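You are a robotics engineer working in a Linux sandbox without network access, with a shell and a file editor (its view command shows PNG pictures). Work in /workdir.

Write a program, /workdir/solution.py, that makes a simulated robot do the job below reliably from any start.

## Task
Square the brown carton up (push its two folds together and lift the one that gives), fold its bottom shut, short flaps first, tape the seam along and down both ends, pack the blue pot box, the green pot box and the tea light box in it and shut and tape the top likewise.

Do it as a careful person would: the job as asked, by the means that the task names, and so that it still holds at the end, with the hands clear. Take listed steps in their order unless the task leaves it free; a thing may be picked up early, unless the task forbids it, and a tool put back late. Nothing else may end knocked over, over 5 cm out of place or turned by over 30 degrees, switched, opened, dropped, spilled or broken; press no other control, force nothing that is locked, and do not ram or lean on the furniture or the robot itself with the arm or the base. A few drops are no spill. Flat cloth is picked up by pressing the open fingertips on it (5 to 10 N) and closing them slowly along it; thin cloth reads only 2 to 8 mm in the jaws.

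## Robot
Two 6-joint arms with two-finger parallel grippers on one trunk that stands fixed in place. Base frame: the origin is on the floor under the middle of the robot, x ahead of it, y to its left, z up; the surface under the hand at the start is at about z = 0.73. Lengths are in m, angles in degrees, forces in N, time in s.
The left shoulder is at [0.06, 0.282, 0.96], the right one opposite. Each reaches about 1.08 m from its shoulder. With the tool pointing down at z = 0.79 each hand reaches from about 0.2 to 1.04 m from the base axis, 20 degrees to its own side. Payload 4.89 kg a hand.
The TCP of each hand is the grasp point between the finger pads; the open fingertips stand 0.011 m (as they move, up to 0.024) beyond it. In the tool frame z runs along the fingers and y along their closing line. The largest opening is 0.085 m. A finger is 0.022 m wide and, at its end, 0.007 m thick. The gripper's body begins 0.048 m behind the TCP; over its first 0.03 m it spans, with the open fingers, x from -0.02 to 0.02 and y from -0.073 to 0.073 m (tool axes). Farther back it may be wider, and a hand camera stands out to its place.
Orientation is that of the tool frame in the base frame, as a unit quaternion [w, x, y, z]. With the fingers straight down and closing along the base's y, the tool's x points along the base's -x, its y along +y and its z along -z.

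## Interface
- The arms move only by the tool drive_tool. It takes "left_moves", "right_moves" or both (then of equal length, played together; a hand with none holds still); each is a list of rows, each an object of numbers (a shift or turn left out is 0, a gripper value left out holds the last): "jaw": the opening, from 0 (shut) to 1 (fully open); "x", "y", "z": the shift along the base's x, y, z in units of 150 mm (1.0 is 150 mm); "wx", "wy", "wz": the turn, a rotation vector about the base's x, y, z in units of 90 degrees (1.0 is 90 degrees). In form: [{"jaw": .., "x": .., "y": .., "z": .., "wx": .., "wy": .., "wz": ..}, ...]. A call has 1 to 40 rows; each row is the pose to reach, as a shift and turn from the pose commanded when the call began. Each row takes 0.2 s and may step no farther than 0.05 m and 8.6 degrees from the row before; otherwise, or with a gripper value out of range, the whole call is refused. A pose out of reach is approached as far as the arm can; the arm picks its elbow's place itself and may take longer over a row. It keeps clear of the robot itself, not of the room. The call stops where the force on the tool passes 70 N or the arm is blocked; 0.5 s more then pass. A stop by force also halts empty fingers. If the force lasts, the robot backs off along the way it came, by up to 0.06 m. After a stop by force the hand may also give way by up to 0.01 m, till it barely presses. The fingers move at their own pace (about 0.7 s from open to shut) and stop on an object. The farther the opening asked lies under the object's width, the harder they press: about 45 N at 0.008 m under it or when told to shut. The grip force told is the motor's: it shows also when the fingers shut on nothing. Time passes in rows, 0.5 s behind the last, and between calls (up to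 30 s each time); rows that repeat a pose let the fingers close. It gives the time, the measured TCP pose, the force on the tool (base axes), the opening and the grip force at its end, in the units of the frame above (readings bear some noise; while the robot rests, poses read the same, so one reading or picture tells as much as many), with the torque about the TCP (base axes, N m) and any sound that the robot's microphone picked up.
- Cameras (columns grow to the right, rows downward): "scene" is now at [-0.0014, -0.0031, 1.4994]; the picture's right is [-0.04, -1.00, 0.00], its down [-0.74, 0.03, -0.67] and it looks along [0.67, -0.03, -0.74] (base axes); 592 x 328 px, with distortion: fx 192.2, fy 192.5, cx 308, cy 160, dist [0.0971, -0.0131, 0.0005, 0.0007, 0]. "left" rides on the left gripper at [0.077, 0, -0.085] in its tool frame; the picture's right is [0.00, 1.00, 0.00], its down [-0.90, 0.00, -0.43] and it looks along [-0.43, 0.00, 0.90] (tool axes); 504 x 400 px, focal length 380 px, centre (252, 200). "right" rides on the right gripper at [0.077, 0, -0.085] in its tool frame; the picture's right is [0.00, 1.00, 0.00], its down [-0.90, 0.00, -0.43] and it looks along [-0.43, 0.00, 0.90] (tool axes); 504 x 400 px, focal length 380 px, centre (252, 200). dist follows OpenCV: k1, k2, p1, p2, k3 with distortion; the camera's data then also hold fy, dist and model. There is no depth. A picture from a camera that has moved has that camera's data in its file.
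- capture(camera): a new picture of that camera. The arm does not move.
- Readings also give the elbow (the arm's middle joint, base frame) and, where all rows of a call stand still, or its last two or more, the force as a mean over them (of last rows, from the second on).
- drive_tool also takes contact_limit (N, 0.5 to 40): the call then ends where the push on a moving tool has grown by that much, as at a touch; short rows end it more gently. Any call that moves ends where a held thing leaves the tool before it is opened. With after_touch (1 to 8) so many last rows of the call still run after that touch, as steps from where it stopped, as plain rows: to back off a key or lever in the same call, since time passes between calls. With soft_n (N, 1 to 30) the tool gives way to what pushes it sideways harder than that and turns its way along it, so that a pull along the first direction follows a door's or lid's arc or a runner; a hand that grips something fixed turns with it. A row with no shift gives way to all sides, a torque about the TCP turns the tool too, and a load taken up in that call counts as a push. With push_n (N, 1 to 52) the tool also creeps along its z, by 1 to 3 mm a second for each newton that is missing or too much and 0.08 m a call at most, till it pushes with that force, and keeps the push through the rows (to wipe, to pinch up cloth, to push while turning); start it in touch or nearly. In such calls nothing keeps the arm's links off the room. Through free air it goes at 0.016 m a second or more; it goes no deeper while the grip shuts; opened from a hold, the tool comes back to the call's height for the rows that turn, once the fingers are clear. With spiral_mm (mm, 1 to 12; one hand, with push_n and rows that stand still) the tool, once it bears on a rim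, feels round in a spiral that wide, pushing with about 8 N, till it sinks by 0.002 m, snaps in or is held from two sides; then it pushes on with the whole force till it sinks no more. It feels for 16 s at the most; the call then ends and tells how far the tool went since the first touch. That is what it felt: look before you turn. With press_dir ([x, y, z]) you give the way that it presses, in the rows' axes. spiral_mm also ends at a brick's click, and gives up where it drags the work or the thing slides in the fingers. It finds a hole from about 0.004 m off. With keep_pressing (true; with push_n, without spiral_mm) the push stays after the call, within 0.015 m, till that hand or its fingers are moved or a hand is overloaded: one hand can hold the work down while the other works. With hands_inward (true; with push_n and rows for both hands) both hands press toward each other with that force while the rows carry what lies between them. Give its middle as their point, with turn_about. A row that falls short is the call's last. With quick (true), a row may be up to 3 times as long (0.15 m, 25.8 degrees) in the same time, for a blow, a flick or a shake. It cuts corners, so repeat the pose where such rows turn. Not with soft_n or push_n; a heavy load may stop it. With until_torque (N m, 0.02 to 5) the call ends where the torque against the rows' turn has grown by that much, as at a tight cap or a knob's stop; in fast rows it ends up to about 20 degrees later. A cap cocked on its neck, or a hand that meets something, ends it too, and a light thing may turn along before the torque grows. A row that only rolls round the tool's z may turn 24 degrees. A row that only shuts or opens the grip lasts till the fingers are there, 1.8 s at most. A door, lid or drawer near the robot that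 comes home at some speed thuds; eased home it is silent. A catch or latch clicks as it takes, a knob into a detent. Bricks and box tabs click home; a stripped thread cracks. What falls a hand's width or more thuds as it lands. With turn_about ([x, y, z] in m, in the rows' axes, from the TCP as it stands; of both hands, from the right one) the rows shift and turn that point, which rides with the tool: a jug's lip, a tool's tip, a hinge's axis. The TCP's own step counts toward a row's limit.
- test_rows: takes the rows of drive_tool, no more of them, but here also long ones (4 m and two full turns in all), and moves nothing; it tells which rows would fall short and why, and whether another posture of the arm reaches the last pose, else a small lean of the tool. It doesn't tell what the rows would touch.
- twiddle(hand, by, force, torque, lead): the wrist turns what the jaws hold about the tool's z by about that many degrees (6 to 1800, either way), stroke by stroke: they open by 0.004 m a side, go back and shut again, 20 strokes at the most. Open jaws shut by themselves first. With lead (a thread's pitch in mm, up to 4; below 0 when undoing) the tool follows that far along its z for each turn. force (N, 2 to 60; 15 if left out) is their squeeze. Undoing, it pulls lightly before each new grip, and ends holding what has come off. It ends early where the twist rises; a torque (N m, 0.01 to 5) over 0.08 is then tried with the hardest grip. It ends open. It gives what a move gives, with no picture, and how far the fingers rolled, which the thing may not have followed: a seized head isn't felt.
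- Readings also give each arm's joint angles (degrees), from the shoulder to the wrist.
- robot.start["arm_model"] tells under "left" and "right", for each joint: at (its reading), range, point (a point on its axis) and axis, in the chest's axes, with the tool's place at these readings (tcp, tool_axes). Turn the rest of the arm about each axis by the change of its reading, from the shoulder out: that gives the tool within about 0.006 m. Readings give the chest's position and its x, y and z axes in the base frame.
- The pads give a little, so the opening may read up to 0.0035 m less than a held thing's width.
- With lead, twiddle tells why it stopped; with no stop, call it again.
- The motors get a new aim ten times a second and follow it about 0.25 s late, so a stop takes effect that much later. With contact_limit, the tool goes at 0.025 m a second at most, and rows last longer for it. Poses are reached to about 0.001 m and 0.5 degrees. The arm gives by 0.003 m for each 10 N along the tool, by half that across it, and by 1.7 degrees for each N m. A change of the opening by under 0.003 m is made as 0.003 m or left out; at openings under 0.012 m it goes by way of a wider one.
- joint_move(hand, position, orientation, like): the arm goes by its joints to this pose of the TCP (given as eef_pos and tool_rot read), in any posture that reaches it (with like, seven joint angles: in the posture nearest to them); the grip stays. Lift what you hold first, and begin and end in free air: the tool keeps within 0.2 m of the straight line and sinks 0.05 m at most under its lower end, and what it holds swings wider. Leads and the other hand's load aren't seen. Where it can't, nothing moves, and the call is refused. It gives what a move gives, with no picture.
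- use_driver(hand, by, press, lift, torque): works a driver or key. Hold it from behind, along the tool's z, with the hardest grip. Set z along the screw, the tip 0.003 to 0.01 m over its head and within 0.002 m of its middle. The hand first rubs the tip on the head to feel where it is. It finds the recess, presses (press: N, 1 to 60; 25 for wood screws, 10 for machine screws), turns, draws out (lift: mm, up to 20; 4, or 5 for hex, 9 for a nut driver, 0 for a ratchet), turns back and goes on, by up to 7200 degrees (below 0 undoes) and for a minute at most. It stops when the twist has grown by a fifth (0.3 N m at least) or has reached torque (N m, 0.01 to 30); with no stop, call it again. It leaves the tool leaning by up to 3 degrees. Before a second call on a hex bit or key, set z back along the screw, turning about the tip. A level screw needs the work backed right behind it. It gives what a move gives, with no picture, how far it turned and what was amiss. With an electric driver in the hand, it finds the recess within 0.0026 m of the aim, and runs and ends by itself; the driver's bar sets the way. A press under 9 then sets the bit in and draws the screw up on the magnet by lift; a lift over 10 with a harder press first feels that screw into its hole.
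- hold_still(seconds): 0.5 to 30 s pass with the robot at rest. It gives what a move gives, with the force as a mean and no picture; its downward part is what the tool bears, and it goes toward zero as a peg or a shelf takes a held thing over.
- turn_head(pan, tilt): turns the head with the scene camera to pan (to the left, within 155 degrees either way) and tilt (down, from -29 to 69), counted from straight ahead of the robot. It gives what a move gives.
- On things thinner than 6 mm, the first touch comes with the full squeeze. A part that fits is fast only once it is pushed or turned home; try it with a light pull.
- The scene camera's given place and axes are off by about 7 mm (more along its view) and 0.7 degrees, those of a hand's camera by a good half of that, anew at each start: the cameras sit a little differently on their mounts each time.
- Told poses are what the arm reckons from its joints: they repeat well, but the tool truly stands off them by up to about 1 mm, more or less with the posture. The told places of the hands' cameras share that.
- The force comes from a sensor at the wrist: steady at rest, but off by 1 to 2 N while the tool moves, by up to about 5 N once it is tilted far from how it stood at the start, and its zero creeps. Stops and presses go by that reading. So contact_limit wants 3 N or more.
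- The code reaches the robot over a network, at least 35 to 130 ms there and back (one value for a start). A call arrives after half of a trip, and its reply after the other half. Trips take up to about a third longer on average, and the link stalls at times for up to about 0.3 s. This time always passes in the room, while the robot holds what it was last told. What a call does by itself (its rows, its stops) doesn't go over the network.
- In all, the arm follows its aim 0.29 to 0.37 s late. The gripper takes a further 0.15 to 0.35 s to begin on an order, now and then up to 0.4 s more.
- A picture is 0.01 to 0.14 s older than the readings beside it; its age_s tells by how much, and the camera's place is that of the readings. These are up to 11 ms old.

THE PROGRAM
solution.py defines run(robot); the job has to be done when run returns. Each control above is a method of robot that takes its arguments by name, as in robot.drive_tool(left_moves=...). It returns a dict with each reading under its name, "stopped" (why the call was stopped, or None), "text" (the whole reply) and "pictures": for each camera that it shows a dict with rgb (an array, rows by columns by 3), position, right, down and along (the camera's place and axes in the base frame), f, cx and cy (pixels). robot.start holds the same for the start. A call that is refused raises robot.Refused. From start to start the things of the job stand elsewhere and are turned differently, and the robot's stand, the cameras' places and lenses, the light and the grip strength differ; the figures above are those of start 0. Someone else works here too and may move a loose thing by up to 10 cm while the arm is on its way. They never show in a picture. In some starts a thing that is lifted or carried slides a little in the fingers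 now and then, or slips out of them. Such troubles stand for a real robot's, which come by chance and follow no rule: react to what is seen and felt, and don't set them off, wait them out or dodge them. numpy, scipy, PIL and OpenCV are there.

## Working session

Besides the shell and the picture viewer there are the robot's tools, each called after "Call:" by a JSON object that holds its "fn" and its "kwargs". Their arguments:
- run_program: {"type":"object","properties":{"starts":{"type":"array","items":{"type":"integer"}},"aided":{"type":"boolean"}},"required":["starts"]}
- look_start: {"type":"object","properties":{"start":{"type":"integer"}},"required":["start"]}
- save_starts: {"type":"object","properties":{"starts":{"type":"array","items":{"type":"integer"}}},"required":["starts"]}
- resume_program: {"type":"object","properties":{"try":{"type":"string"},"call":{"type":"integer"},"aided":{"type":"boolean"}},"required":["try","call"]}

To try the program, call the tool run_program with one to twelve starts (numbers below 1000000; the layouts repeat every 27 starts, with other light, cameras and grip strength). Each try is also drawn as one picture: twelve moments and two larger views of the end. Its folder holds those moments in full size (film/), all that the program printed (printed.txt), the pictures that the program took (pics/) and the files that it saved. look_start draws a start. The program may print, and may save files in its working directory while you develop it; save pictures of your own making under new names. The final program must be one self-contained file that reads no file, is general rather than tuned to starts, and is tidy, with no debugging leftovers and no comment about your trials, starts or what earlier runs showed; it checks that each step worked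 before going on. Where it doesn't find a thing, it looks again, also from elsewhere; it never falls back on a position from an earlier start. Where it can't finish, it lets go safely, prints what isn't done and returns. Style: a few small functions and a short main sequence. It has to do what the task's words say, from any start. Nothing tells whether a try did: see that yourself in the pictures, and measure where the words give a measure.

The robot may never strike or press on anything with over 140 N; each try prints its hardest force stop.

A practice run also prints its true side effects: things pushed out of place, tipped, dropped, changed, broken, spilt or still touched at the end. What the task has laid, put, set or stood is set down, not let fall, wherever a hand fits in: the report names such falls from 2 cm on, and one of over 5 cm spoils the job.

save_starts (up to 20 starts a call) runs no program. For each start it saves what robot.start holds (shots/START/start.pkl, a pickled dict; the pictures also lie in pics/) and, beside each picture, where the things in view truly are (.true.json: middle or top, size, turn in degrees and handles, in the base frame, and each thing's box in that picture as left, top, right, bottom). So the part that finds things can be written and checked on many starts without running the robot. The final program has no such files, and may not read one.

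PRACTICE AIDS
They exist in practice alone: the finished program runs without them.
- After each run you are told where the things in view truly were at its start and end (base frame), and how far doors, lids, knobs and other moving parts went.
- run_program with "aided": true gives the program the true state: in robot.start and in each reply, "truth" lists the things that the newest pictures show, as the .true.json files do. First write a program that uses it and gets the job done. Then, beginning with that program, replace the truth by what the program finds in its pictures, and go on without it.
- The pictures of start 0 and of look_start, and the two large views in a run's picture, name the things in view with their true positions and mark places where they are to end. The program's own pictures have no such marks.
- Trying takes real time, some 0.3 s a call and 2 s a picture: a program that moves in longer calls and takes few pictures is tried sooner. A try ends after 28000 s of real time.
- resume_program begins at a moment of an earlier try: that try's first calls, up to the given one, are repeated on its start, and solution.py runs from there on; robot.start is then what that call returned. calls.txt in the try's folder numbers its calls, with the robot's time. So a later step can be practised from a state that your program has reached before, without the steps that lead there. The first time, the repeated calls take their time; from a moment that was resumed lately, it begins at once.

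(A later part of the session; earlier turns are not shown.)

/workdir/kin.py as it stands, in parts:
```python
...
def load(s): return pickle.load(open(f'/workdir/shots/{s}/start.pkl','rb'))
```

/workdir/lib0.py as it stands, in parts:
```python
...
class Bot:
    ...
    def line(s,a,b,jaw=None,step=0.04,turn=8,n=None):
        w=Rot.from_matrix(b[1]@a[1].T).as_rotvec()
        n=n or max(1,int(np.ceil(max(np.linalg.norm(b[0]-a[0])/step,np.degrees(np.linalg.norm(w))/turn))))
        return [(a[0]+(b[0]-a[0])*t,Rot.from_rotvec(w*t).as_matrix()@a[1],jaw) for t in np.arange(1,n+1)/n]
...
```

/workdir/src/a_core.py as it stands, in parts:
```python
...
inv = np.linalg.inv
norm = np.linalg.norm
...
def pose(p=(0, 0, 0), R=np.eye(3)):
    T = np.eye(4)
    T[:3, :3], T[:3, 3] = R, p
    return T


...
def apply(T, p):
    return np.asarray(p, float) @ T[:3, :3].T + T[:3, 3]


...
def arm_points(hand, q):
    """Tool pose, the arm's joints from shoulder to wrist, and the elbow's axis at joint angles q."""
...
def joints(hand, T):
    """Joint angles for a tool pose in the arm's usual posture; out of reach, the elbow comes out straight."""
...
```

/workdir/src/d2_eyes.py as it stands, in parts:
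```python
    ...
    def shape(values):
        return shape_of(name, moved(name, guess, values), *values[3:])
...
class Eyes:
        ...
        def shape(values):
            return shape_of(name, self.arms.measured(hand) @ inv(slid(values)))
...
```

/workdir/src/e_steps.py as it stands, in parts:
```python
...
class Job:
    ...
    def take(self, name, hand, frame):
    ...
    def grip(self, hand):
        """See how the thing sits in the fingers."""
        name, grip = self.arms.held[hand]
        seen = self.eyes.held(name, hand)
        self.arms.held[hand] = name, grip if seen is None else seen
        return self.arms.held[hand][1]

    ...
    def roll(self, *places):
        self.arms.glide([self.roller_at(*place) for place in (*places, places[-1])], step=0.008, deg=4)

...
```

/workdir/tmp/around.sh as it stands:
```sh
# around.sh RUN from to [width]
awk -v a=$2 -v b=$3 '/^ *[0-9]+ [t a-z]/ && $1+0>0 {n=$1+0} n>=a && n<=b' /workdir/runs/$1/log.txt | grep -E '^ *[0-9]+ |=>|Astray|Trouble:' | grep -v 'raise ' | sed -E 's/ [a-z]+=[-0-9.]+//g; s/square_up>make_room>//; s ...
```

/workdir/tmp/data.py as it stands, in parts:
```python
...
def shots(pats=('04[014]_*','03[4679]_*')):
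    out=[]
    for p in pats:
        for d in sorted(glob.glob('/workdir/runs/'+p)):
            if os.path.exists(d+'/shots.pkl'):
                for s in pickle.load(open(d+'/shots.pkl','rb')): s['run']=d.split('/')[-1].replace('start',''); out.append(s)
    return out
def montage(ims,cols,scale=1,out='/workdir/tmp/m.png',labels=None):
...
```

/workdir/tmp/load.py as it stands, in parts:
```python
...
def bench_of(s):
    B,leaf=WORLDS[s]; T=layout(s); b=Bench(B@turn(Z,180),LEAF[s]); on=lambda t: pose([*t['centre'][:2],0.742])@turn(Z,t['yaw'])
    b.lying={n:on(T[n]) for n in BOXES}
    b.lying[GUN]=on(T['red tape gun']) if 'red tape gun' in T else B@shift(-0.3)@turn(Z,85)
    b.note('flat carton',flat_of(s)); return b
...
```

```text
truly, at the start (base frame, m): brown carton middle [0.76, 0.266, 0.744], turned -133.0 degrees; blue pot box middle [0.613, -0.173, 0.759], turned -110.0 degrees; brown carton inside top [0.727, 0.296, 0.815], turned -133.0 degrees; green pot box middle [0.431, 0.116, 0.763], turned -144.0 degrees; tea light box middle [0.448, -0.001, 0.76], turned -143.0 degrees; brown carton left bottom flap middle [0.72, 0.344, 0.75], turned to 0.0 degrees (shut 90.0, open 0.0); brown carton front bottom flap middle [0.696, 0.324, 0.744], turned to 0.0 degrees (shut 90.0, open 0.0); brown carton left wall middle [0.78, 0.288, 0.75], turned to 2.0 degrees (shut 90.0, open 0.0); brown carton back bottom flap middle [0.601, 0.222, 0.753], turned to 0.0 degrees (shut 90.0, open 0.0); packing board middle [0.719, 0.207, 0.736], turned -133.0 degrees; brown carton back wall middle [0.664, 0.163, 0.753], turned to 178.0 degrees (shut 90.0, open 0.0); brown carton right top flap middle [0.704, 0.085, 0.746], turned to -0.0 degrees (shut 90.0, open 0.0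); brown carton left top flap middle [0.84, 0.232, 0.75], turned to 0.0 degrees (shut 90.0, open 0.0); brown carton back top flap middle [0.728, 0.104, 0.753], turned to 0.0 degrees (shut 90.0, open 0.0); brown carton right wall middle [0.644, 0.141, 0.746], turned to 2.0 degrees (shut 90.0, open 0.0); brown carton front top flap middle [0.823, 0.207, 0.744], turned to 0.0 degrees (shut 90.0, open 0.0)
truly, at the end (base frame, m): brown carton middle [0.608, 0.092, 0.794], turned -133.0 degrees; brown carton back top flap middle [0.529, 0.166, 0.844], turned to 91.4 degrees (shut 90.0, open 0.0); brown carton back wall middle [0.503, 0.19, 0.794], turned to 90.1 degrees (shut 90.0, open 0.0); brown carton left top flap middle [0.601, 0.191, 0.832], turned to 105.2 degrees (shut 90.0, open 0.0); brown carton left wall middle [0.624, 0.216, 0.794], turned to 89.9 degrees (shut 90.0, open 0.0); brown carton front top flap middle [0.582, 0.117, 0.844], turned to 91.4 degrees (shut 90.0, open 0.0); brown carton right top flap middle [0.51, 0.091, 0.832], turned to 105.5 degrees (shut 90.0, open 0.0); brown carton back bottom flap middle [0.529, 0.166, 0.744], turned to 90.7 degrees (shut 90.0, open 0.0)
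truly, parts that move: brown carton left bottom flap turns from 90 (shut) to 0 (open) degrees: 0 at the start, 0 to 172 on the way, 97 at the end; brown carton front bottom flap turns from 90 (shut) to 0 (open) degrees: 0 at the start, 0 to 91.4 on the way, 90.7 at the end; brown carton left wall turns from 90 (shut) to 0 (open) degrees: 2 at the start, 2 to 135 on the way, 89.9 at the end; brown carton back bottom flap turns from 90 (shut) to 0 (open) degrees: 0 at the start, 0 to 91.4 on the way, 90.7 at the end; brown carton back wall turns from 90 (shut) to 0 (open) degrees: 178 at the start, 45 to 178 on the way, 90.1 at the end; brown carton right top flap turns from 90 (shut) to 0 (open) degrees: -0 at the start, -0 to 172 on the way, 105.5 at the end; brown carton left top flap turns from 90 (shut) to 0 (open) degrees: 0 at the start, 0 to 172 on the way, 105.2 at the end; brown carton back top flap turns from 90 (shut) to 0 (open) degrees: 0 at the start, -98.3 to 91.4 on the way, 91.4 at the end

start 146: the program ran to its end; ended at 943 s after 425 calls; force stops 0; side effects: none; picture: runs/053_start146/film.png
truly, at the start (base frame, m): blue pot box middle [0.485, 0.034, 0.763], turned -1.0 degrees; brown carton inside top [0.647, 0.296, 0.815], turned -130.0 degrees; green pot box middle [0.481, -0.125, 0.763], turned 161.0 degrees; tea light box middle [0.38, 0.083, 0.759], turned 18.0 degrees; brown carton left bottom flap middle [0.637, 0.343, 0.75], turned to 0.0 degrees (shut 90.0, open 0.0); brown carton right top flap middle [0.635, 0.084, 0.746], turned to -0.0 degrees (shut 90.0, open 0.0); brown carton front bottom flap middle [0.615, 0.323, 0.744], turned to 0.0 degrees (shut 90.0, open 0.0); brown carton back top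 flap middle [0.657, 0.105, 0.753], turned to 0.0 degrees (shut 90.0, open 0.0); brown carton right wall middle [0.572, 0.137, 0.746], turned to 2.0 degrees (shut 90.0, open 0.0); brown carton back wall middle [0.591, 0.16, 0.753], turned to 178.0 degrees (shut 90.0, open 0.0); brown carton left wall middle [0.701, 0.29, 0.75], turned to 2.0 degrees (shut 90.0, open 0.0); brown carton back bottom flap middle [0.525, 0.216, 0.753], turned to 0.0 degrees (shut 90.0, open 0.0); brown carton right bottom flap middle [0.509, 0.19, 0.746], turned to -0.0 degrees (shut 90.0, open 0.0); brown carton left top flap middle [0.764, 0.237, 0.75], turned to 0.0 degrees (shut 90.0, open 0.0); packing board middle [0.719, 0.186, 0.736], turned -134.0 degrees; brown carton front top flap middle [0.747, 0.212, 0.744], turned to 0.0 degrees (shut 90.0, open 0.0)
truly, at the end (base frame, m): brown carton middle [0.578, -0.015, 0.794], turned -131.0 degrees; brown carton left top flap middle [0.567, 0.081, 0.834], turned to 101.0 degrees (shut 90.0, open 0.0); brown carton left wall middle [0.589, 0.108, 0.794], turned to 88.4 degrees (shut 90.0, open 0.0)
truly, parts that move: brown carton left bottom flap turns from 90 (shut) to 0 (open) degrees: 0 at the start, 0 to 172 on the way, 96.8 at the end; brown carton right top flap turns from 90 (shut) to 0 (open) degrees: -0 at the start, -0 to 172 on the way, 103.2 at the end; brown carton front bottom flap turns from 90 (shut) to 0 (open) degrees: 0 at the start, 0 to 90.9 on the way, 90.2 at the end; brown carton back top flap turns from 90 (shut) to 0 (open) degrees: 0 at the start, -97.8 to 91 on the way, 90.9 at the end; brown carton right wall turns from 90 (shut) to 0 (open) degrees: 2 at the start, 2 to 135 on the way, 88.4 at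 the end; brown carton back wall turns from 90 (shut) to 0 (open) degrees: 178 at the start, 45 to 178 on the way, 91.6 at the end; brown carton left wall turns from 90 (shut) to 0 (open) degrees: 2 at the start, 2 to 135 on the way, 88.4 at the end; brown carton back bottom flap turns from 90 (shut) to 0 (open) degrees: 0 at the start, 0 to 90.8 on the way, 90.2 at the end
```

```bash
cd /workdir
bash tmp/around.sh 053_start136 218 236 260; echo; bash tmp/around.sh 053_start141 316 347 200; echo; bash tmp/around.sh 053_start142 75 101 200
```

```text
218 turn_over>approach>confirm>find right 
   => shut carton sup 0.58 moved [0.4 -0.3 0.0 mm 1.1 deg] error [-1.1 1.0 0.0 mm 0.7 deg]  [ 0.405 -0.149  0.075]
219 t494 turn_over>tip x12 L p[0.571 0.274 0.835] F[ 0.2 -1.1 -1.2] w0.0428 g0 R p[0.422 0.009 0.835] F[4.1 0.  2.9] w0.0428 g0  
220 t495 turn_over>tip>feel x4 L p[0.563 0.258 0.835] F[ 1.6 -0.9 -1.4] w0.0428 g0 R p[0.43  0.025 0.835] F[ 3.8 -0.4  2.9] w0.0428 g0  
221 t496 turn_over>tip>feel x3 L p[0.558 0.25  0.835] F[ 2.1 -0.6 -1.3] w0.0428 g0 R p[0.435 0.034 0.835] F[ 3.7 -0.1  2.7] w0.0428 g0  
222 t498 turn_over>tip>feel x3 L p[0.557 0.249 0.835] F[ 2.3  2.6 -1.9] w0.0428 g0 R p[0.436 0.035 0.836] F[ 2.  -3.7  3.5] w0.0428 g0  
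223 t499 turn_over>tip>feel x3 L p[0.557 0.248 0.835] F[ 4.4  5.6 -3.2] w0.0431 g1 R p[0.437 0.035 0.836] F[ 0.4 -6.7  3.5] w0.0431 g1  
224 t500 turn_over>tip>feel x3 L p[0.556 0.248 0.835] F[ 7.6 12.6 -2.8] w0.0431 g0 R p[0.436 0.035 0.836] F[ -2.6 -13.3   4.2] w0.0437 g2  
225 t504 turn_over>tip x15 L p[0.573 0.239 0.879] F[ 5.9 10.7 -0.4] w0.0431 g1 R p[0.453 0.026 0.878] F[ -3.5 -11.2  -2.1] w0.0437 g2  
226 t506 turn_over>tip>feel x5 L p[0.573 0.239 0.84 ] F[ 5.8 10.9 -0.2] w0.0431 g1 R p[0.453 0.027 0.838] F[ -3.2 -11.5  -1.6] w0.0437 g2  
227 t507 turn_over>tip>feel x3 L p[0.573 0.239 0.837] F[ 5.8 12.3 -0.1] w0.0431 g2 R p[0.453 0.026 0.836] F[ -3.3 -11.8  -1.7] w0.0437 g2  
228 t509 turn_over>tip>feel x3 L p[0.572 0.24  0.834] F[ 5.5 11.7  0.3] w0.0431 g0 R p[0.453 0.026 0.833] F[ -3.  -11.7  -1.9] w0.0437 g3  
229 t510 turn_over>tip>feel x3 L p[0.573 0.239 0.831] F[ 5.7 11.8  0.4] w0.0431 g1 R p[0.453 0.026 0.83 ] F[ -3.4 -10.9  -1.4] w0.0437 g2  
230 t511 turn_over>tip>feel x3 L p[0.573 0.239 0.83 ] F[ 5.7 11.6  5.7] w0.0440 g2 R p[0.453 0.026 0.827] F[ -4.4 -12.9  -0.2] w0.0437 g2  
231 t513 turn_over>tip x3 L p[0.587 0.265 0.829] F[ 0.6 -0.6  0.2] w0.0428 g0 R p[0.437 0.    0.829] F[ 1.9  0.8 -0.9] w0.0428 g0  
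232 t518 turn_over>tip x23 L p[0.571 0.274 0.821] F[ 1.5 -1.2 -1.6] w0.0428 g0 R p[0.422 0.009 0.822] F[ 3.9 -0.1  3.1] w0.0428 g0 right hand out of reach, approached as far as the arm can: row 23 (row 23: the arm would meet the robot's body; short by 0.001 m 
233 t519 turn_over>tip>feel x4 L p[0.567 0.267 0.821] F[ 1.8 -0.5 -1.7] w0.0428 g0 R p[0.422 0.009 0.822] F[ 3.9 -0.2  3.3] w0.0428 g0 right hand out of reach, approached as far as the arm can: row 1 (row 1: the arm would meet the robot's body; short by 0.009 
234 t520 turn_over>tip>feel x3 L p[0.563 0.258 0.821] F[ 0.8 -0.3 -1.2] w0.0428 g0 R p[0.422 0.009 0.822] F[ 3.7 -0.4  3.3] w0.0428 g0 right hand out of reach, approached as far as the arm can: row 1 (row 1: the arm would meet the robot's body; short by 0.018 
<run_path>.Trouble: out of reach, approached as far as the arm can: row 1 (row 1: the arm would meet the robot's body; short by 0.018 m and 6.0 degrees)
235 t523 let_go x4 L p[0.548 0.281 0.863] F[ 0.9 -0.6 -1.8] w0.0428 g0  
236 t526 let_go x4 R p[0.396 0.01  0.866] F[4.4 0.3 2. ] w0.0428 g0  

316 t738 tape>take x3 L p[0.783 0.315 0.774] F[-0.6  0.1  2. ] w0.0464 g0  
317 t740 tape>take>set_fingers x6 L p[0.782 0.316 0.774] F[-0.7  0.5  2.3] w0.0220 g45  
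318 t742 tape>take x6 L p[0.783 0.315 0.859] F[-1.1  0.8 -2.2] w0.0220 g45  
319 t747 tape>start_tape>travel x27 L p[0.711 0.309 1.033] F[-0.2  0.3  2.5] w0.0000 g34 STOP stopped in row 7 (left hand): the held thing left the tool; the commanded pose is now the measured one 
<run_path>.Astray: the tape gun is not where it should be
320 t748 locate>travel x4 L p[0.698 0.352 0.925] F[-0.5  0.   2.9] w0.0851 g0  
321 locate>find left 
   => tape gun sup 0.70 moved [-77.6 14.2 0.0 mm 17.9 deg] error False  
322 t753 tape>take>travel x4 L p[0.627 0.404 0.837] F[ 0.6 -0.1  2.3] w0.0464 g0  
323 tape>take>confirm>find left 
   => tape gun sup 0.66 moved [-0.3 -0.0 0.0 mm -0.2 deg] error [-1.2 -0.4 0.0 mm -0.2 deg]  
324 t756 tape>take x3 L p[0.649 0.385 0.804] F[0.1 0.9 2.9] w0.0464 g0  
325 t758 tape>take x3 L p[0.657 0.381 0.81 ] F[0.7 0.6 1.9] w0.0464 g0 STOP stopped in row 2 (left hand): the arm was blocked (forearm on something outside); the commanded pose is now the measured one
326 t760 tape>take>set_fingers x6 L p[0.657 0.381 0.81 ] F[1.  0.2 1.6] w0.0464 g0  
327 t762 tape>take x4 L p[0.626 0.405 0.836] F[-0.9  0.4  2.1] w0.0464 g0  
<run_path>.Astray: the tape gun is not where it should be
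328 t763 locate>travel x3 L p[0.632 0.362 0.929] F[1.5 0.  1.9] w0.0851 g0  
329 locate>find left 
   => tape gun sup 0.73 moved [0.0 0.4 0.0 mm 0.0 deg] error [-1.2 0.0 0.0 mm -0.2 deg]  
330 t769 tape>take>travel x3 L p[0.627 0.404 0.836] F[ 0.4 -0.7  2.3] w0.0464 g0  
331 tape>take>confirm>find left 
   => tape gun sup 0.66 moved [0.2 -0.6 0.0 mm 0.1 deg] error [-1.0 -0.6 0.0 mm -0.1 deg]  
332 t772 tape>take x4 L p[0.65  0.384 0.803] F[-0.2 -0.5  2.7] w0.0464 g0  
333 t774 tape>take x3 L p[0.656 0.38  0.81 ] F[ 0.4 -0.2  2. ] w0.0464 g0 STOP stopped in row 2 (left hand): the arm was blocked (forearm on something outside); the commanded pose is now the measured 
334 t776 tape>take>set_fingers x6 L p[0.656 0.381 0.81 ] F[ 0.3 -0.2  1.9] w0.0464 g0  
335 t778 tape>take x4 L p[0.626 0.404 0.836] F[ 0.8 -0.3  2.6] w0.0464 g0  
<run_path>.Astray: the tape gun is not where it should be
336 t779 locate>travel x3 L p[0.632 0.361 0.929] F[1.1 0.8 1.4] w0.0851 g0  
337 locate>find left 
   => tape gun sup 0.73 moved [0.2 0.3 0.0 mm -0.1 deg] error [-0.8 -0.2 0.0 mm -0.2 deg]  
338 t784 tape>take>travel x3 L p[0.627 0.405 0.836] F[-0.5 -0.1  2.5] w0.0464 g0  
339 tape>take>confirm>find left 
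   => tape gun sup 0.65 moved [-0.4 -0.2 0.0 mm 0.0 deg] error [-1.2 -0.5 0.0 mm -0.1 deg]  
340 t787 tape>take x3 L p[0.65  0.385 0.803] F[-0.4  0.4  2.6] w0.0464 g0  
341 t789 tape>take x3 L p[0.656 0.382 0.81 ] F[-0.7  0.2  1.5] w0.0464 g0 STOP stopped in row 2 (left hand): the arm was blocked (forearm on something outside); the commanded pose is now the measured 
342 t791 tape>take>set_fingers x6 L p[0.655 0.382 0.81 ] F[-0.1  0.1  2. ] w0.0464 g0  
343 t793 tape>take x4 L p[0.626 0.404 0.836] F[ 0.1 -0.1  2.3] w0.0464 g0  
<run_path>.Astray: the tape gun is not where it should be
344 t796 let_go x4 L p[0.61  0.418 0.888] F[0.4 0.2 1.1] w0.0464 g0  
345 t798 let_go x4 R p[0.632 0.128 0.918] F[ 1.2 -0.7 -0.8] w0.0851 g0  
346 t803 let_go>rest>travel x20 L p[0.45  0.451 1.05 ] F[ 0.3 -0.1 -0.7] w0.0464 g0 R p[ 0.45 -0.45  1.05] F[0.8 0.6 0.7] w0.0851 g0  
347  scene 

 75 t197 tape>take x3 L p[0.778 0.395 0.802] F[-0.5  0.8  0.1] w0.0459 g0  
 76 t200 tape>take x3 L p[0.797 0.374 0.773] F[-0.3 -0.2 -0.6] w0.0459 g0  
 77 t203 tape>take>set_fingers x6 L p[0.796 0.375 0.774] F[ 0.3 -1.1 -0.5] w0.0218 g41  
 78 t205 tape>take x6 L p[0.796 0.375 0.858] F[-0.2 -0.3 -5.3] w0.0218 g41  
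 79 t212 tape>start_tape>travel x21 L p[0.557 0.334 1.151] F[ 0.3 -0.5 -6. ] w0.0218 g41  
 80 t216 tape>start_tape>travel x21 L p[0.36  0.073 1.027] F[-0.4  1.3  0.7] w0.0400 g34 STOP stopped in row 16 (left hand): the force on the tool passed its limit at 70 N (the readings are from after
 81 t219 tape>start_tape>travel x11 L p[ 0.375 -0.025  1.067] F[-0.3 -0.1 -5.1] w0.0318 g38  
 82 tape>start_tape>grip>held left 
   => tape gun NOT FOUND
 83 t223 tape>start_tape>feel x4 L p[ 0.378 -0.023  1.053] F[-0.3  0.5 -5.7] w0.0318 g38  
 84 t224 tape>start_tape>feel x3 L p[ 0.387 -0.014  1.052] F[ 0.  -0.1 -4.7] w0.0318 g38  
 85 t225 tape>start_tape>feel x3 L p[ 0.389 -0.012  1.052] F[-0.7 -0.5 -5.5] w0.0318 g37  
 86 t226 tape>start_tape>feel x3 L p[ 0.391 -0.011  1.052] F[ 0.2 -0.2 -4.7] w0.0318 g38  
 87 t228 tape>start_tape>feel x3 L p[ 0.393 -0.007  1.052] F[-0.3 -0.3 -4.8] w0.0318 g37  
 88 t229 tape>start_tape>feel x3 L p[ 0.395 -0.006  1.052] F[-1.   0.3 -5. ] w0.0318 g37  
 89 t230 tape>start_tape>feel x3 L p[ 0.397 -0.004  1.052] F[-0.4 -0.2 -5. ] w0.0318 g38  
 90 t232 tape>start_tape>feel x3 L p[ 0.399 -0.001  1.052] F[-0.9  0.5 -5. ] w0.0318 g38  
 91 t233 tape>start_tape>feel x3 L p[0.402 0.    1.052] F[-1.   0.2 -4.6] w0.0318 g38  
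 92 t234 tape>start_tape>feel x3 L p[0.404 0.002 1.052] F[-0.2 -0.1 -5.7] w0.0318 g37  
 93 t235 tape>start_tape>feel x3 L p[0.406 0.005 1.052] F[ 0.2  0.  -5.1] w0.0318 g37  
 94 t237 tape>start_tape>feel x3 L p[0.408 0.007 1.052] F[ 0.2  0.2 -5.2] w0.0318 g38  
<run_path>.Trouble: nothing was felt where something should be
 95 t240 let_go x4 L p[0.387 0.018 1.101] F[-0.3 -0.3 -5.5] w0.0318 g38  
 96 t242 let_go x4 R p[0.586 0.154 0.981] F[-0.1 -0.4  1.4] w0.0851 g0  
 97 t249 let_go>put_down>travel x25 L p[0.714 0.413 0.986] F[-0.5  0.2 -5.4] w0.0318 g37  
 98 t251 let_go>put_down>travel x5 L p[0.796 0.373 0.86 ] F[-0.4  0.6 -4.4] w0.0311 g38  
 99 let_go>put_down>grip>held left 
   => tape gun NOT FOUND
100 t255 let_go>put_down x6 L p[0.796 0.374 0.841] F[-1.1 -1.  -3.8] w0.0218 g40 STOP stopped in row 3 (left hand): the force on the tool changed by as much as was asked; 
<run_path>.Trouble: nothing was felt where something should be
<run_path>.Trouble: stopped in row 3 (left hand): the force on the tool changed by as much as was asked; 
101  scene 
```

```bash
cd /workdir; ls runs/053_start141 runs/053_start141/film; cat tmp/load.py | head -60; cat tmp/data.py
```

```text
runs/053_start141:
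calls.txt
film
film.png
log.txt
pics
printed.txt
shots.pkl
solution.py
states.pkl

runs/053_start141/film:
00_0s.png
01_48s.png
02_89s.png
03_111s.png
04_140s.png
05_182s.png
06_266s.png
07_334s.png
08_428s.png
09_533s.png
10_738s.png
11_803s.png
import sys,time; sys.path.insert(0,'/workdir')
exec(''.join(open('/workdir/src/%s.py'%n).read() for n in ('a_core','b_poses','c_plan')))
import plan; from plan import WORLDS,layout
np.set_printoptions(precision=3,suppress=True,linewidth=200)
def flat_of(s):
    t=layout(s)['brown carton inside']; return pose([*t['top'][:2],0.742])@turn(Z,t['yaw'])@shift(0.07,0.045)@turn(Z,180)
import pickle
LEAF={**pickle.load(open('/workdir/tmp/leaf0.pkl','rb')),**pickle.load(open('/workdir/tmp/leaf1.pkl','rb'))}
def bench_of(s):
    B,leaf=WORLDS[s]; T=layout(s); b=Bench(B@turn(Z,180),LEAF[s]); on=lambda t: pose([*t['centre'][:2],0.742])@turn(Z,t['yaw'])
    b.lying={n:on(T[n]) for n in BOXES}
    b.lying[GUN]=on(T['red tape gun']) if 'red tape gun' in T else B@shift(-0.3)@turn(Z,85)
    b.note('flat carton',flat_of(s)); return b
PART=['upper','elbow','fore','w1','w2','w3','knuckle','cam','fing','fing']
def why(qs,blocks,loads={},fingers=False,moving=HANDS):
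    out=[]; arms=[]; n=10 if fingers else 8
    nm=lambda i: PART[i//6] if i<6*n else 'load'
    for h,q in qs.items():
        b=arm_balls(h,q,loads.get(h),fingers); arms.append(b); l=(q[:,None]-JOINT_RANGE).dot([[1,0],[0,-1]]).min(axis=1)
        if h not in moving: continue
        out+=[(0.817*(1-cosd(q[2]/2))-0.004,h+' far'),(0.006*l.min(),h+' lim%d'%l.argmin()),(0.004*(82-abs(abs(q[4])-90)),h+' sing'),(from_trunk(*b[18:].T),h+' trunk')]
        for k,(T,half) in enumerate(blocks):
            d=norm(np.maximum(abs(apply(T,b[:,:3]))-half,0),axis=1)-b[:,3]; out.append((d.min(),'%s %s block%d'%(h,nm(d.argmin()),k)))
    if len(arms)==2:
        a,b=arms; d=norm(a[:,None,:3]-b[:,:3],axis=2)-a[:,None,3]-b[:,3]; i,j=np.unravel_index(d.argmin(),d.shape); out.append((d.min(),nm(i)+'-'+nm(j)))
    m=min(out); return round(float(m[0]),3),m[1]
import pickle,glob,collections,os
def shots(pats=('04[014]_*','03[4679]_*')):
    out=[]
    for p in pats:
        for d in sorted(glob.glob('/workdir/runs/'+p)):
            if os.path.exists(d+'/shots.pkl'):
                for s in pickle.load(open(d+'/shots.pkl','rb')): s['run']=d.split('/')[-1].replace('start',''); out.append(s)
    return out
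def montage(ims,cols,scale=1,out='/workdir/tmp/m.png',labels=None):
    import cv2,numpy as np
    ims=[cv2.resize(np.ascontiguousarray(i[...,::-1] if i.ndim==3 else np.dstack([i]*3)),None,fx=scale,fy=scale,interpolation=cv2.INTER_AREA) for i in ims]
    H=max(i.shape[0] for i in ims); W=max(i.shape[1] for i in ims); m=np.zeros(((len(ims)+cols-1)//cols*H,cols*W,3),np.uint8)
    for k,im in enumerate(ims):
        if labels: cv2.putText(im,str(labels[k]),(3,13),0,0.42,(0,255,255),1)
        m[k//cols*H:k//cols*H+im.shape[0],k%cols*W:k%cols*W+im.shape[1]]=im
    cv2.imwrite(out,m)
```

View /workdir/runs/053_start141/film.png

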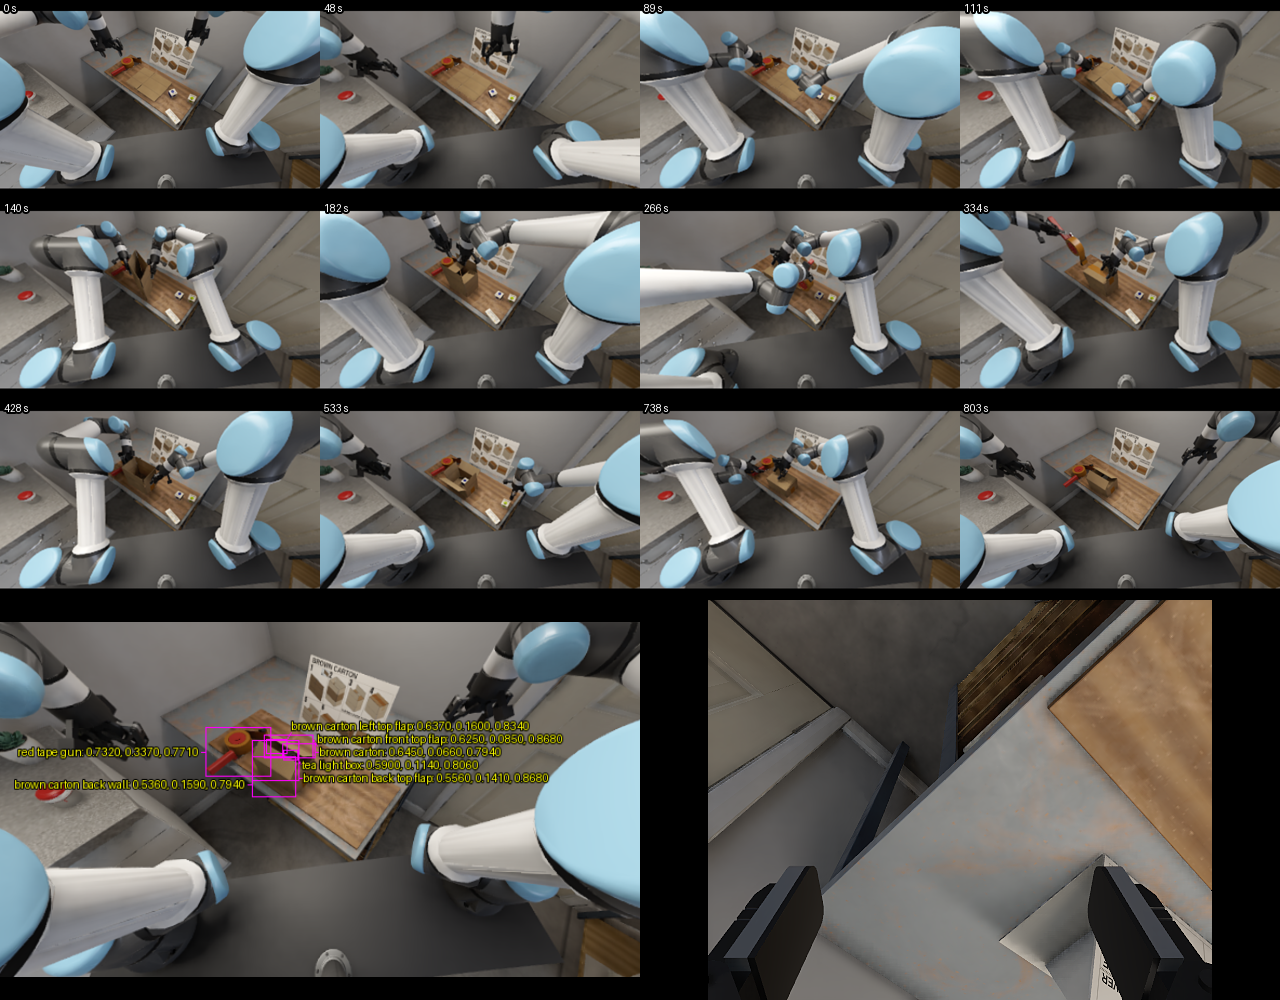

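```bash
cd /workdir; export OMP_NUM_THREADS=1; cat > tmp/t10.py <<'E'
exec(open('/workdir/tmp/v2.py').read())
from data import *
S=[s for s in shots(['053_start141']) if s['n'] in (323,)]
r=S[0]['reading']; T=pose(r['left_eef_pos'],Rotation.from_quat(np.roll(r['left_tool_rot'],-1)).as_matrix())
for p in ([0.627,0.404,0.837],[0.649,0.385,0.804],[0.657,0.381,0.81]):
    T[:3,3]=p; q=joints('left',T); print(q.round(),np.array(arm_points('left',q)[1][1:]).round(3).tolist())
print(r['left_joint angles'])
ims=[pickle.load(open(f'/workdir/shots/{n}/start.pkl','rb'))['pictures']['scene']['rgb'] for n in range(27)]
montage(ims,5,0.46,labels=list(range(27)))
E
python3 tmp/t10.py
```

```text
[-29.  26. 132. 175.  50. 117.] [[0.22, 0.509, 1.343], [0.353, 0.582, 0.982], [0.418, 0.466, 0.982], [0.501, 0.512, 1.013]]
[-25.  33. 128. 183.  51. 121.] [[0.269, 0.519, 1.316], [0.381, 0.573, 0.945], [0.439, 0.452, 0.945], [0.523, 0.493, 0.98]]
[-25.  33. 127. 182.  52. 122.] [[0.269, 0.515, 1.318], [0.391, 0.571, 0.949], [0.446, 0.45, 0.949], [0.531, 0.489, 0.986]]
[-29.1, 25.6, 0.0, 131.7, 175.4, 50.0, 116.6]
```

View /workdir/tmp/m.png

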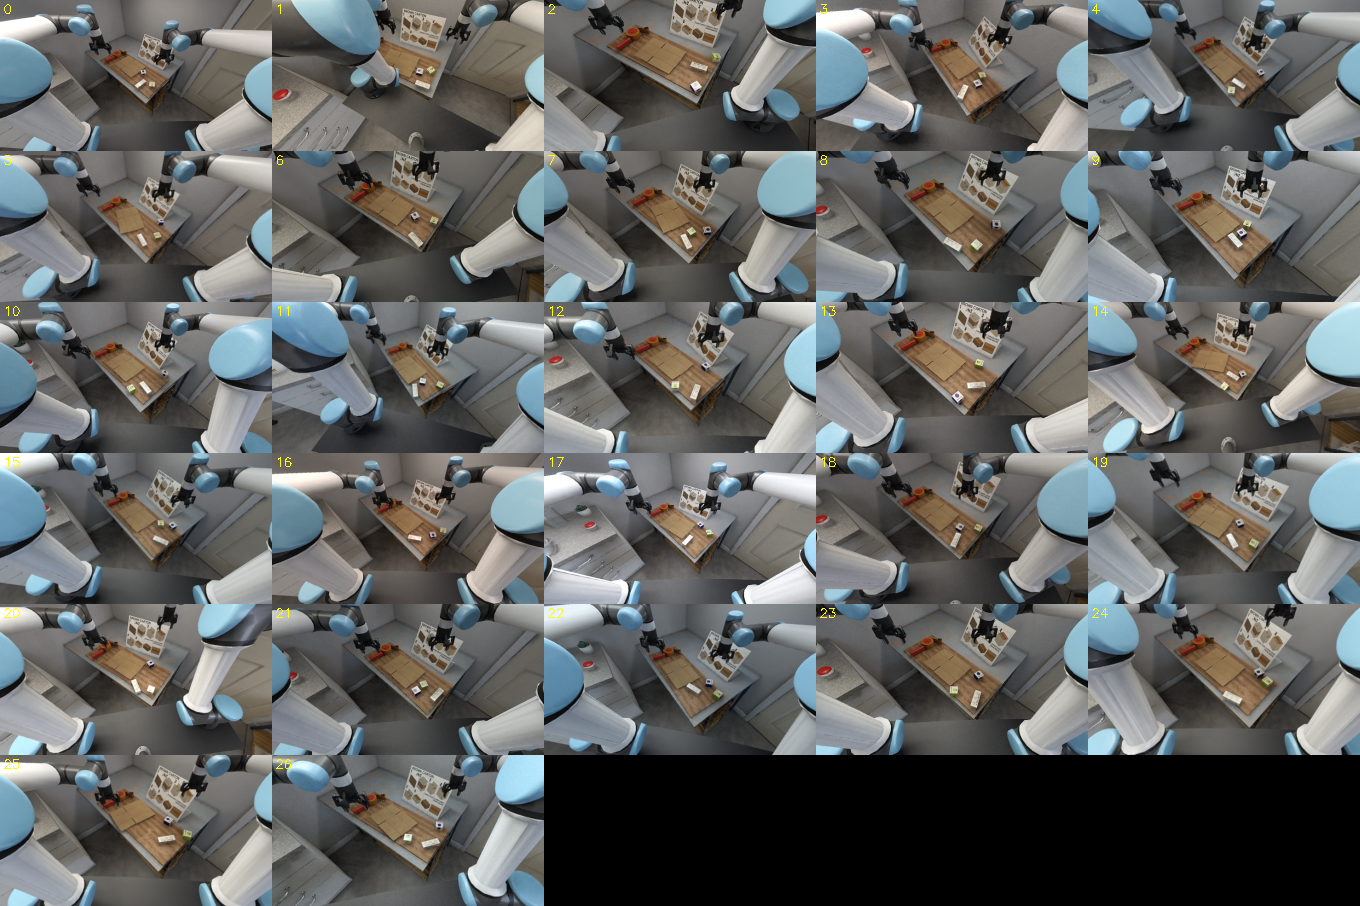

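```bash
cd /workdir; export OMP_NUM_THREADS=1; cat > tmp/t11.py <<'E'
import sys; sys.path.insert(0,'/workdir/tmp')
from load import *
from data import montage
def rect(p,B,z,x0=-0.6,x1=1.0,y0=-0.7,y1=1.3,res=0.004):
    u,v=np.meshgrid(np.arange(x1,x0,-res),np.arange(y0,y1,res))
    P=apply(B,np.stack([u,v,np.full_like(u,z-0.742)],-1).reshape(-1,3))-p['position']
    Pc=P@np.array([p['right'],p['down'],p['along']]).T
    K=np.array([[p['f'],0,p['cx']],[0,p.get('fy',p['f']),p['cy']],[0,0,1]])
    px=cv2.projectPoints(Pc,np.zeros(3),np.zeros(3),K,np.array(p.get('dist',[0.]*5)))[0][:,0]
    px[(Pc[:,2]<0.05)|(norm(Pc[:,:2],axis=1)>2*Pc[:,2])]=-9
    im=cv2.remap(p['rgb'],np.float32(px[:,0]).reshape(u.shape),np.float32(px[:,1]).reshape(u.shape),cv2.INTER_LINEAR)
    for g in np.arange(-1,2,0.2):
        cv2.line(im,(int((x1-g)/res),0),(int((x1-g)/res),im.shape[0]),(255,255,0) if abs(g)<1e-6 else (0,160,255),1)
        cv2.line(im,(0,int((g-y0)/res)),(im.shape[1],int((g-y0)/res)),(255,255,0) if abs(g)<1e-6 else (0,160,255),1)
    return im
if __name__=='__main__':
    ims=[];L=[6,17,23,26,1,12]
    for n in L:
        p=pickle.load(open(f'/workdir/shots/{n}/start.pkl','rb'))['pictures']['scene']; B=bench_of(n).board
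        ims.append(rect(p,B,0.89)); print(n,B[:3,3],apply(inv(B),[[0,0,0.742],[0.39,0.57,0.742]])[:,:2].tolist())
    montage(ims,3,1,labels=L)
E
python3 tmp/t11.py | cut -c1-140
```

```text
6 [0.629 0.058 0.742] [[-0.4857823586751581, 0.40375797205751857], [0.19304015126392743, 0.5310371926710971]]
17 [0.76  0.06  0.742] [[-0.5798275605729689, 0.4949747468305832], [0.09899494936611664, 0.6222539674441617]]
23 [0.628 0.055 0.742] [[-0.4968000344202765, 0.3880705165301945], [0.177166974446824, 0.5389627660287473]]
26 [0.708 0.033 0.742] [[-0.5239661248592317, 0.47729707730091947], [0.1548563850798539, 0.604576297914498]]
1 [0.422 0.474 0.742] [[-0.4739999999999999, 0.42200000000000004], [0.09600000000000003, 0.03199999999999997]]
12 [0.77  0.116 0.742] [[-0.626496608131281, 0.46244783489600205], [0.0523259018078045, 0.5897270555095806]]
```

View /workdir/tmp/m.png

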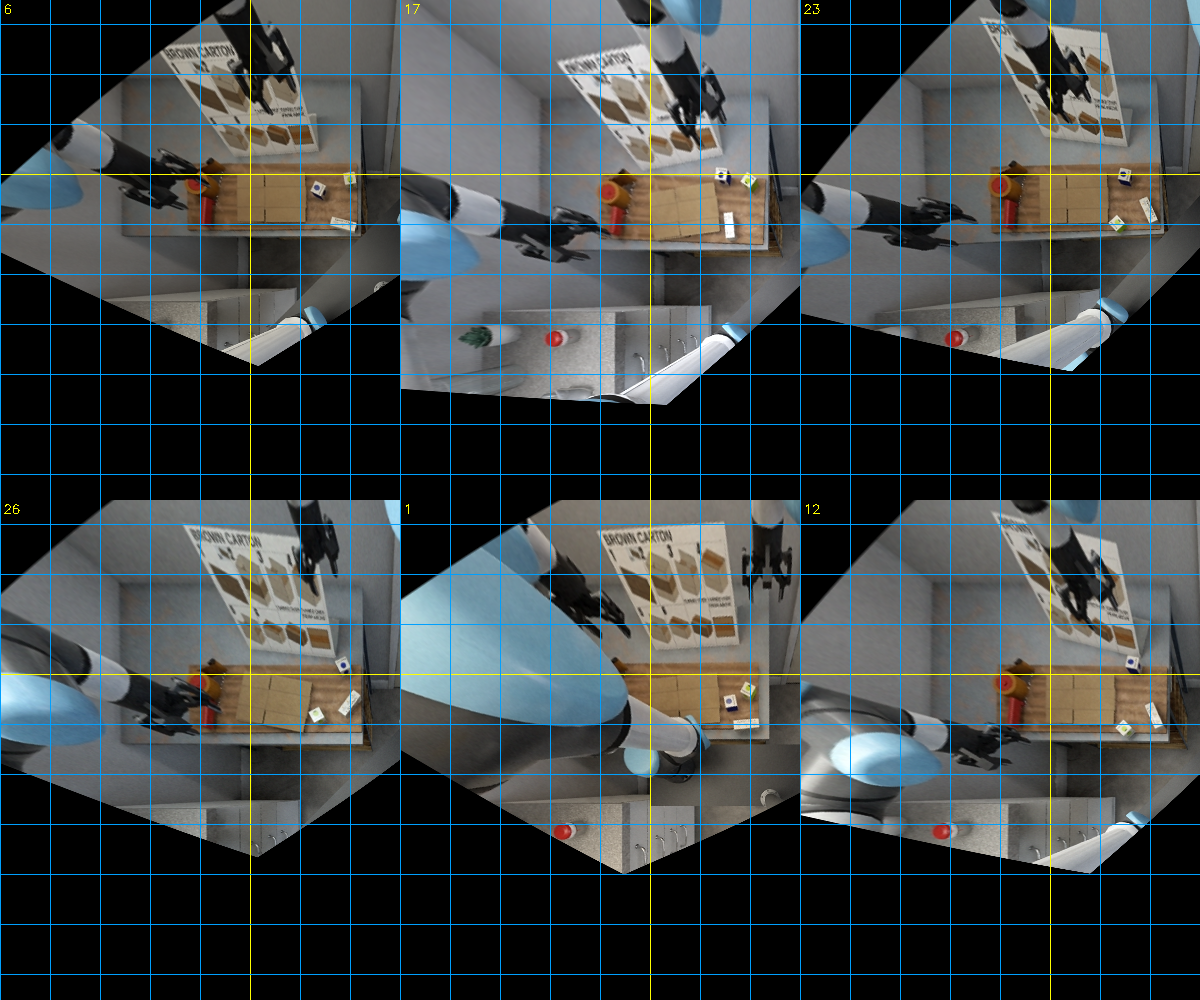

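```bash
cd /workdir
sed -n '79,82p' runs/053_start142/calls.txt | cut -c1-300; grep -h "^ 80 " runs/053_start142/log.txt | cut -c100-700; grep -h "^232 " runs/053_start136/log.txt | cut -c150-500; echo; for d in runs/04[4578]_* runs/053_*; do [ -f $d/log.txt ] && grep -B2 "left the tool" $d/log.txt | awk -v d=${d#runs/} '/left the tool/ && /take|put_down|tape/ {print d, substr($0,1,125)}'; done
```

```text
79 212.5 s drive_tool
80 216.1 s drive_tool
81 219.0 s drive_tool
82 219.1 s capture
ed in row 16 (left hand): the force on the tool passed its limit at 70 N (the readings are from after the stop); the commanded pose is now the measured one 
reach, approached as far as the arm can: row 23 (row 23: the arm would meet the robot's body; short by 0.001 m and 3.0 degrees) 

047_start112 313 t712 tape>start_tape>travel x24 L p[0.764 0.381 0.9  ] F[-0.2  0.8  0.9] w0.0000 g17 STOP stopped in row 6 (left hand): t
047_start112 370 t819 tape>put_down>travel x21 L p[0.784 0.374 0.869] F[-0.4  0.6  1.7] w0.0000 g18 STOP stopped in row 20 (left hand): th
047_start114 146 t331 tape>put_down>travel x22 L p[0.785 0.316 0.86 ] F[ 0.8 -0.7  0.2] w0.0000 g24 STOP stopped in row 22 (left hand): th
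047_start115 123 t281 tape>end_tape>roll x12 L p[0.747 0.308 1.081] F[-2.5 -0.4 -4.5] w0.0000 g35 STOP stopped in row 10 (left hand): the 
047_start123  80 t211 tape>start_tape>travel x20 L p[0.705 0.297 1.014] F[ 0.7 -0.8 -0.8] w0.0000 g24 STOP stopped in row 16 (left hand): 
047_start123 200 t468 pack>carry>take x6 R p[ 0.577 -0.217  0.87 ] F[-0.5  0.1 -0.3] w0.0505 g0 STOP stopped in row 6 (right hand): the he
048_start115 191 t435 pack>carry>put_down>travel x15 R p[ 0.506 -0.106  0.978] F[ 0.   0.1 -0.8] w0.0505 g0 STOP stopped in row 7 (right h
048_start115 248 t554 pack>carry>take x6 R p[ 0.322 -0.038  0.838] F[ 0.  -0.4 -1. ] w0.0380 g0 STOP stopped in row 5 (right hand): the he
048_start115 312 t711 tape>start_tape>travel x28 L p[0.753 0.363 0.915] F[-0.7 -1.8 -2.8] w0.0000 g35 STOP stopped in row 5 (left hand): t
048_start132 346 t792 tape>put_down x6 L p[0.813 0.338 0.824] F[-1.1  0.5  1.6] w0.0000 g18 STOP stopped in row 4 (left hand): the held th
053_start140  78 t211 tape>start_tape>travel x40 L p[0.768 0.348 0.958] F[-0.4  0.2  0.7] w0.0000 g22 STOP stopped in row 10 (left hand): 
053_start140 223 t514 pack>carry>put_down>travel x22 R p[ 0.473 -0.093  0.963] F[-0.5 -0.7  0.2] w0.0484 g0 STOP stopped in row 9 (right h
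053_start140 235 t538 pack>carry>put_down>travel x22 R p[ 0.536 -0.01   0.98 ] F[-0.6 -1.   0.1] w0.0496 g0 STOP stopped in row 12 (right 
053_start140 267 t611 pack>carry>put_down>travel x23 R p[0.428 0.025 0.984] F[-1.3 -0.5  0.1] w0.0384 g0 STOP stopped in row 12 (right han
053_start141 319 t747 tape>start_tape>travel x27 L p[0.711 0.309 1.033] F[-0.2  0.3  2.5] w0.0000 g34 STOP stopped in row 7 (left hand): t
```

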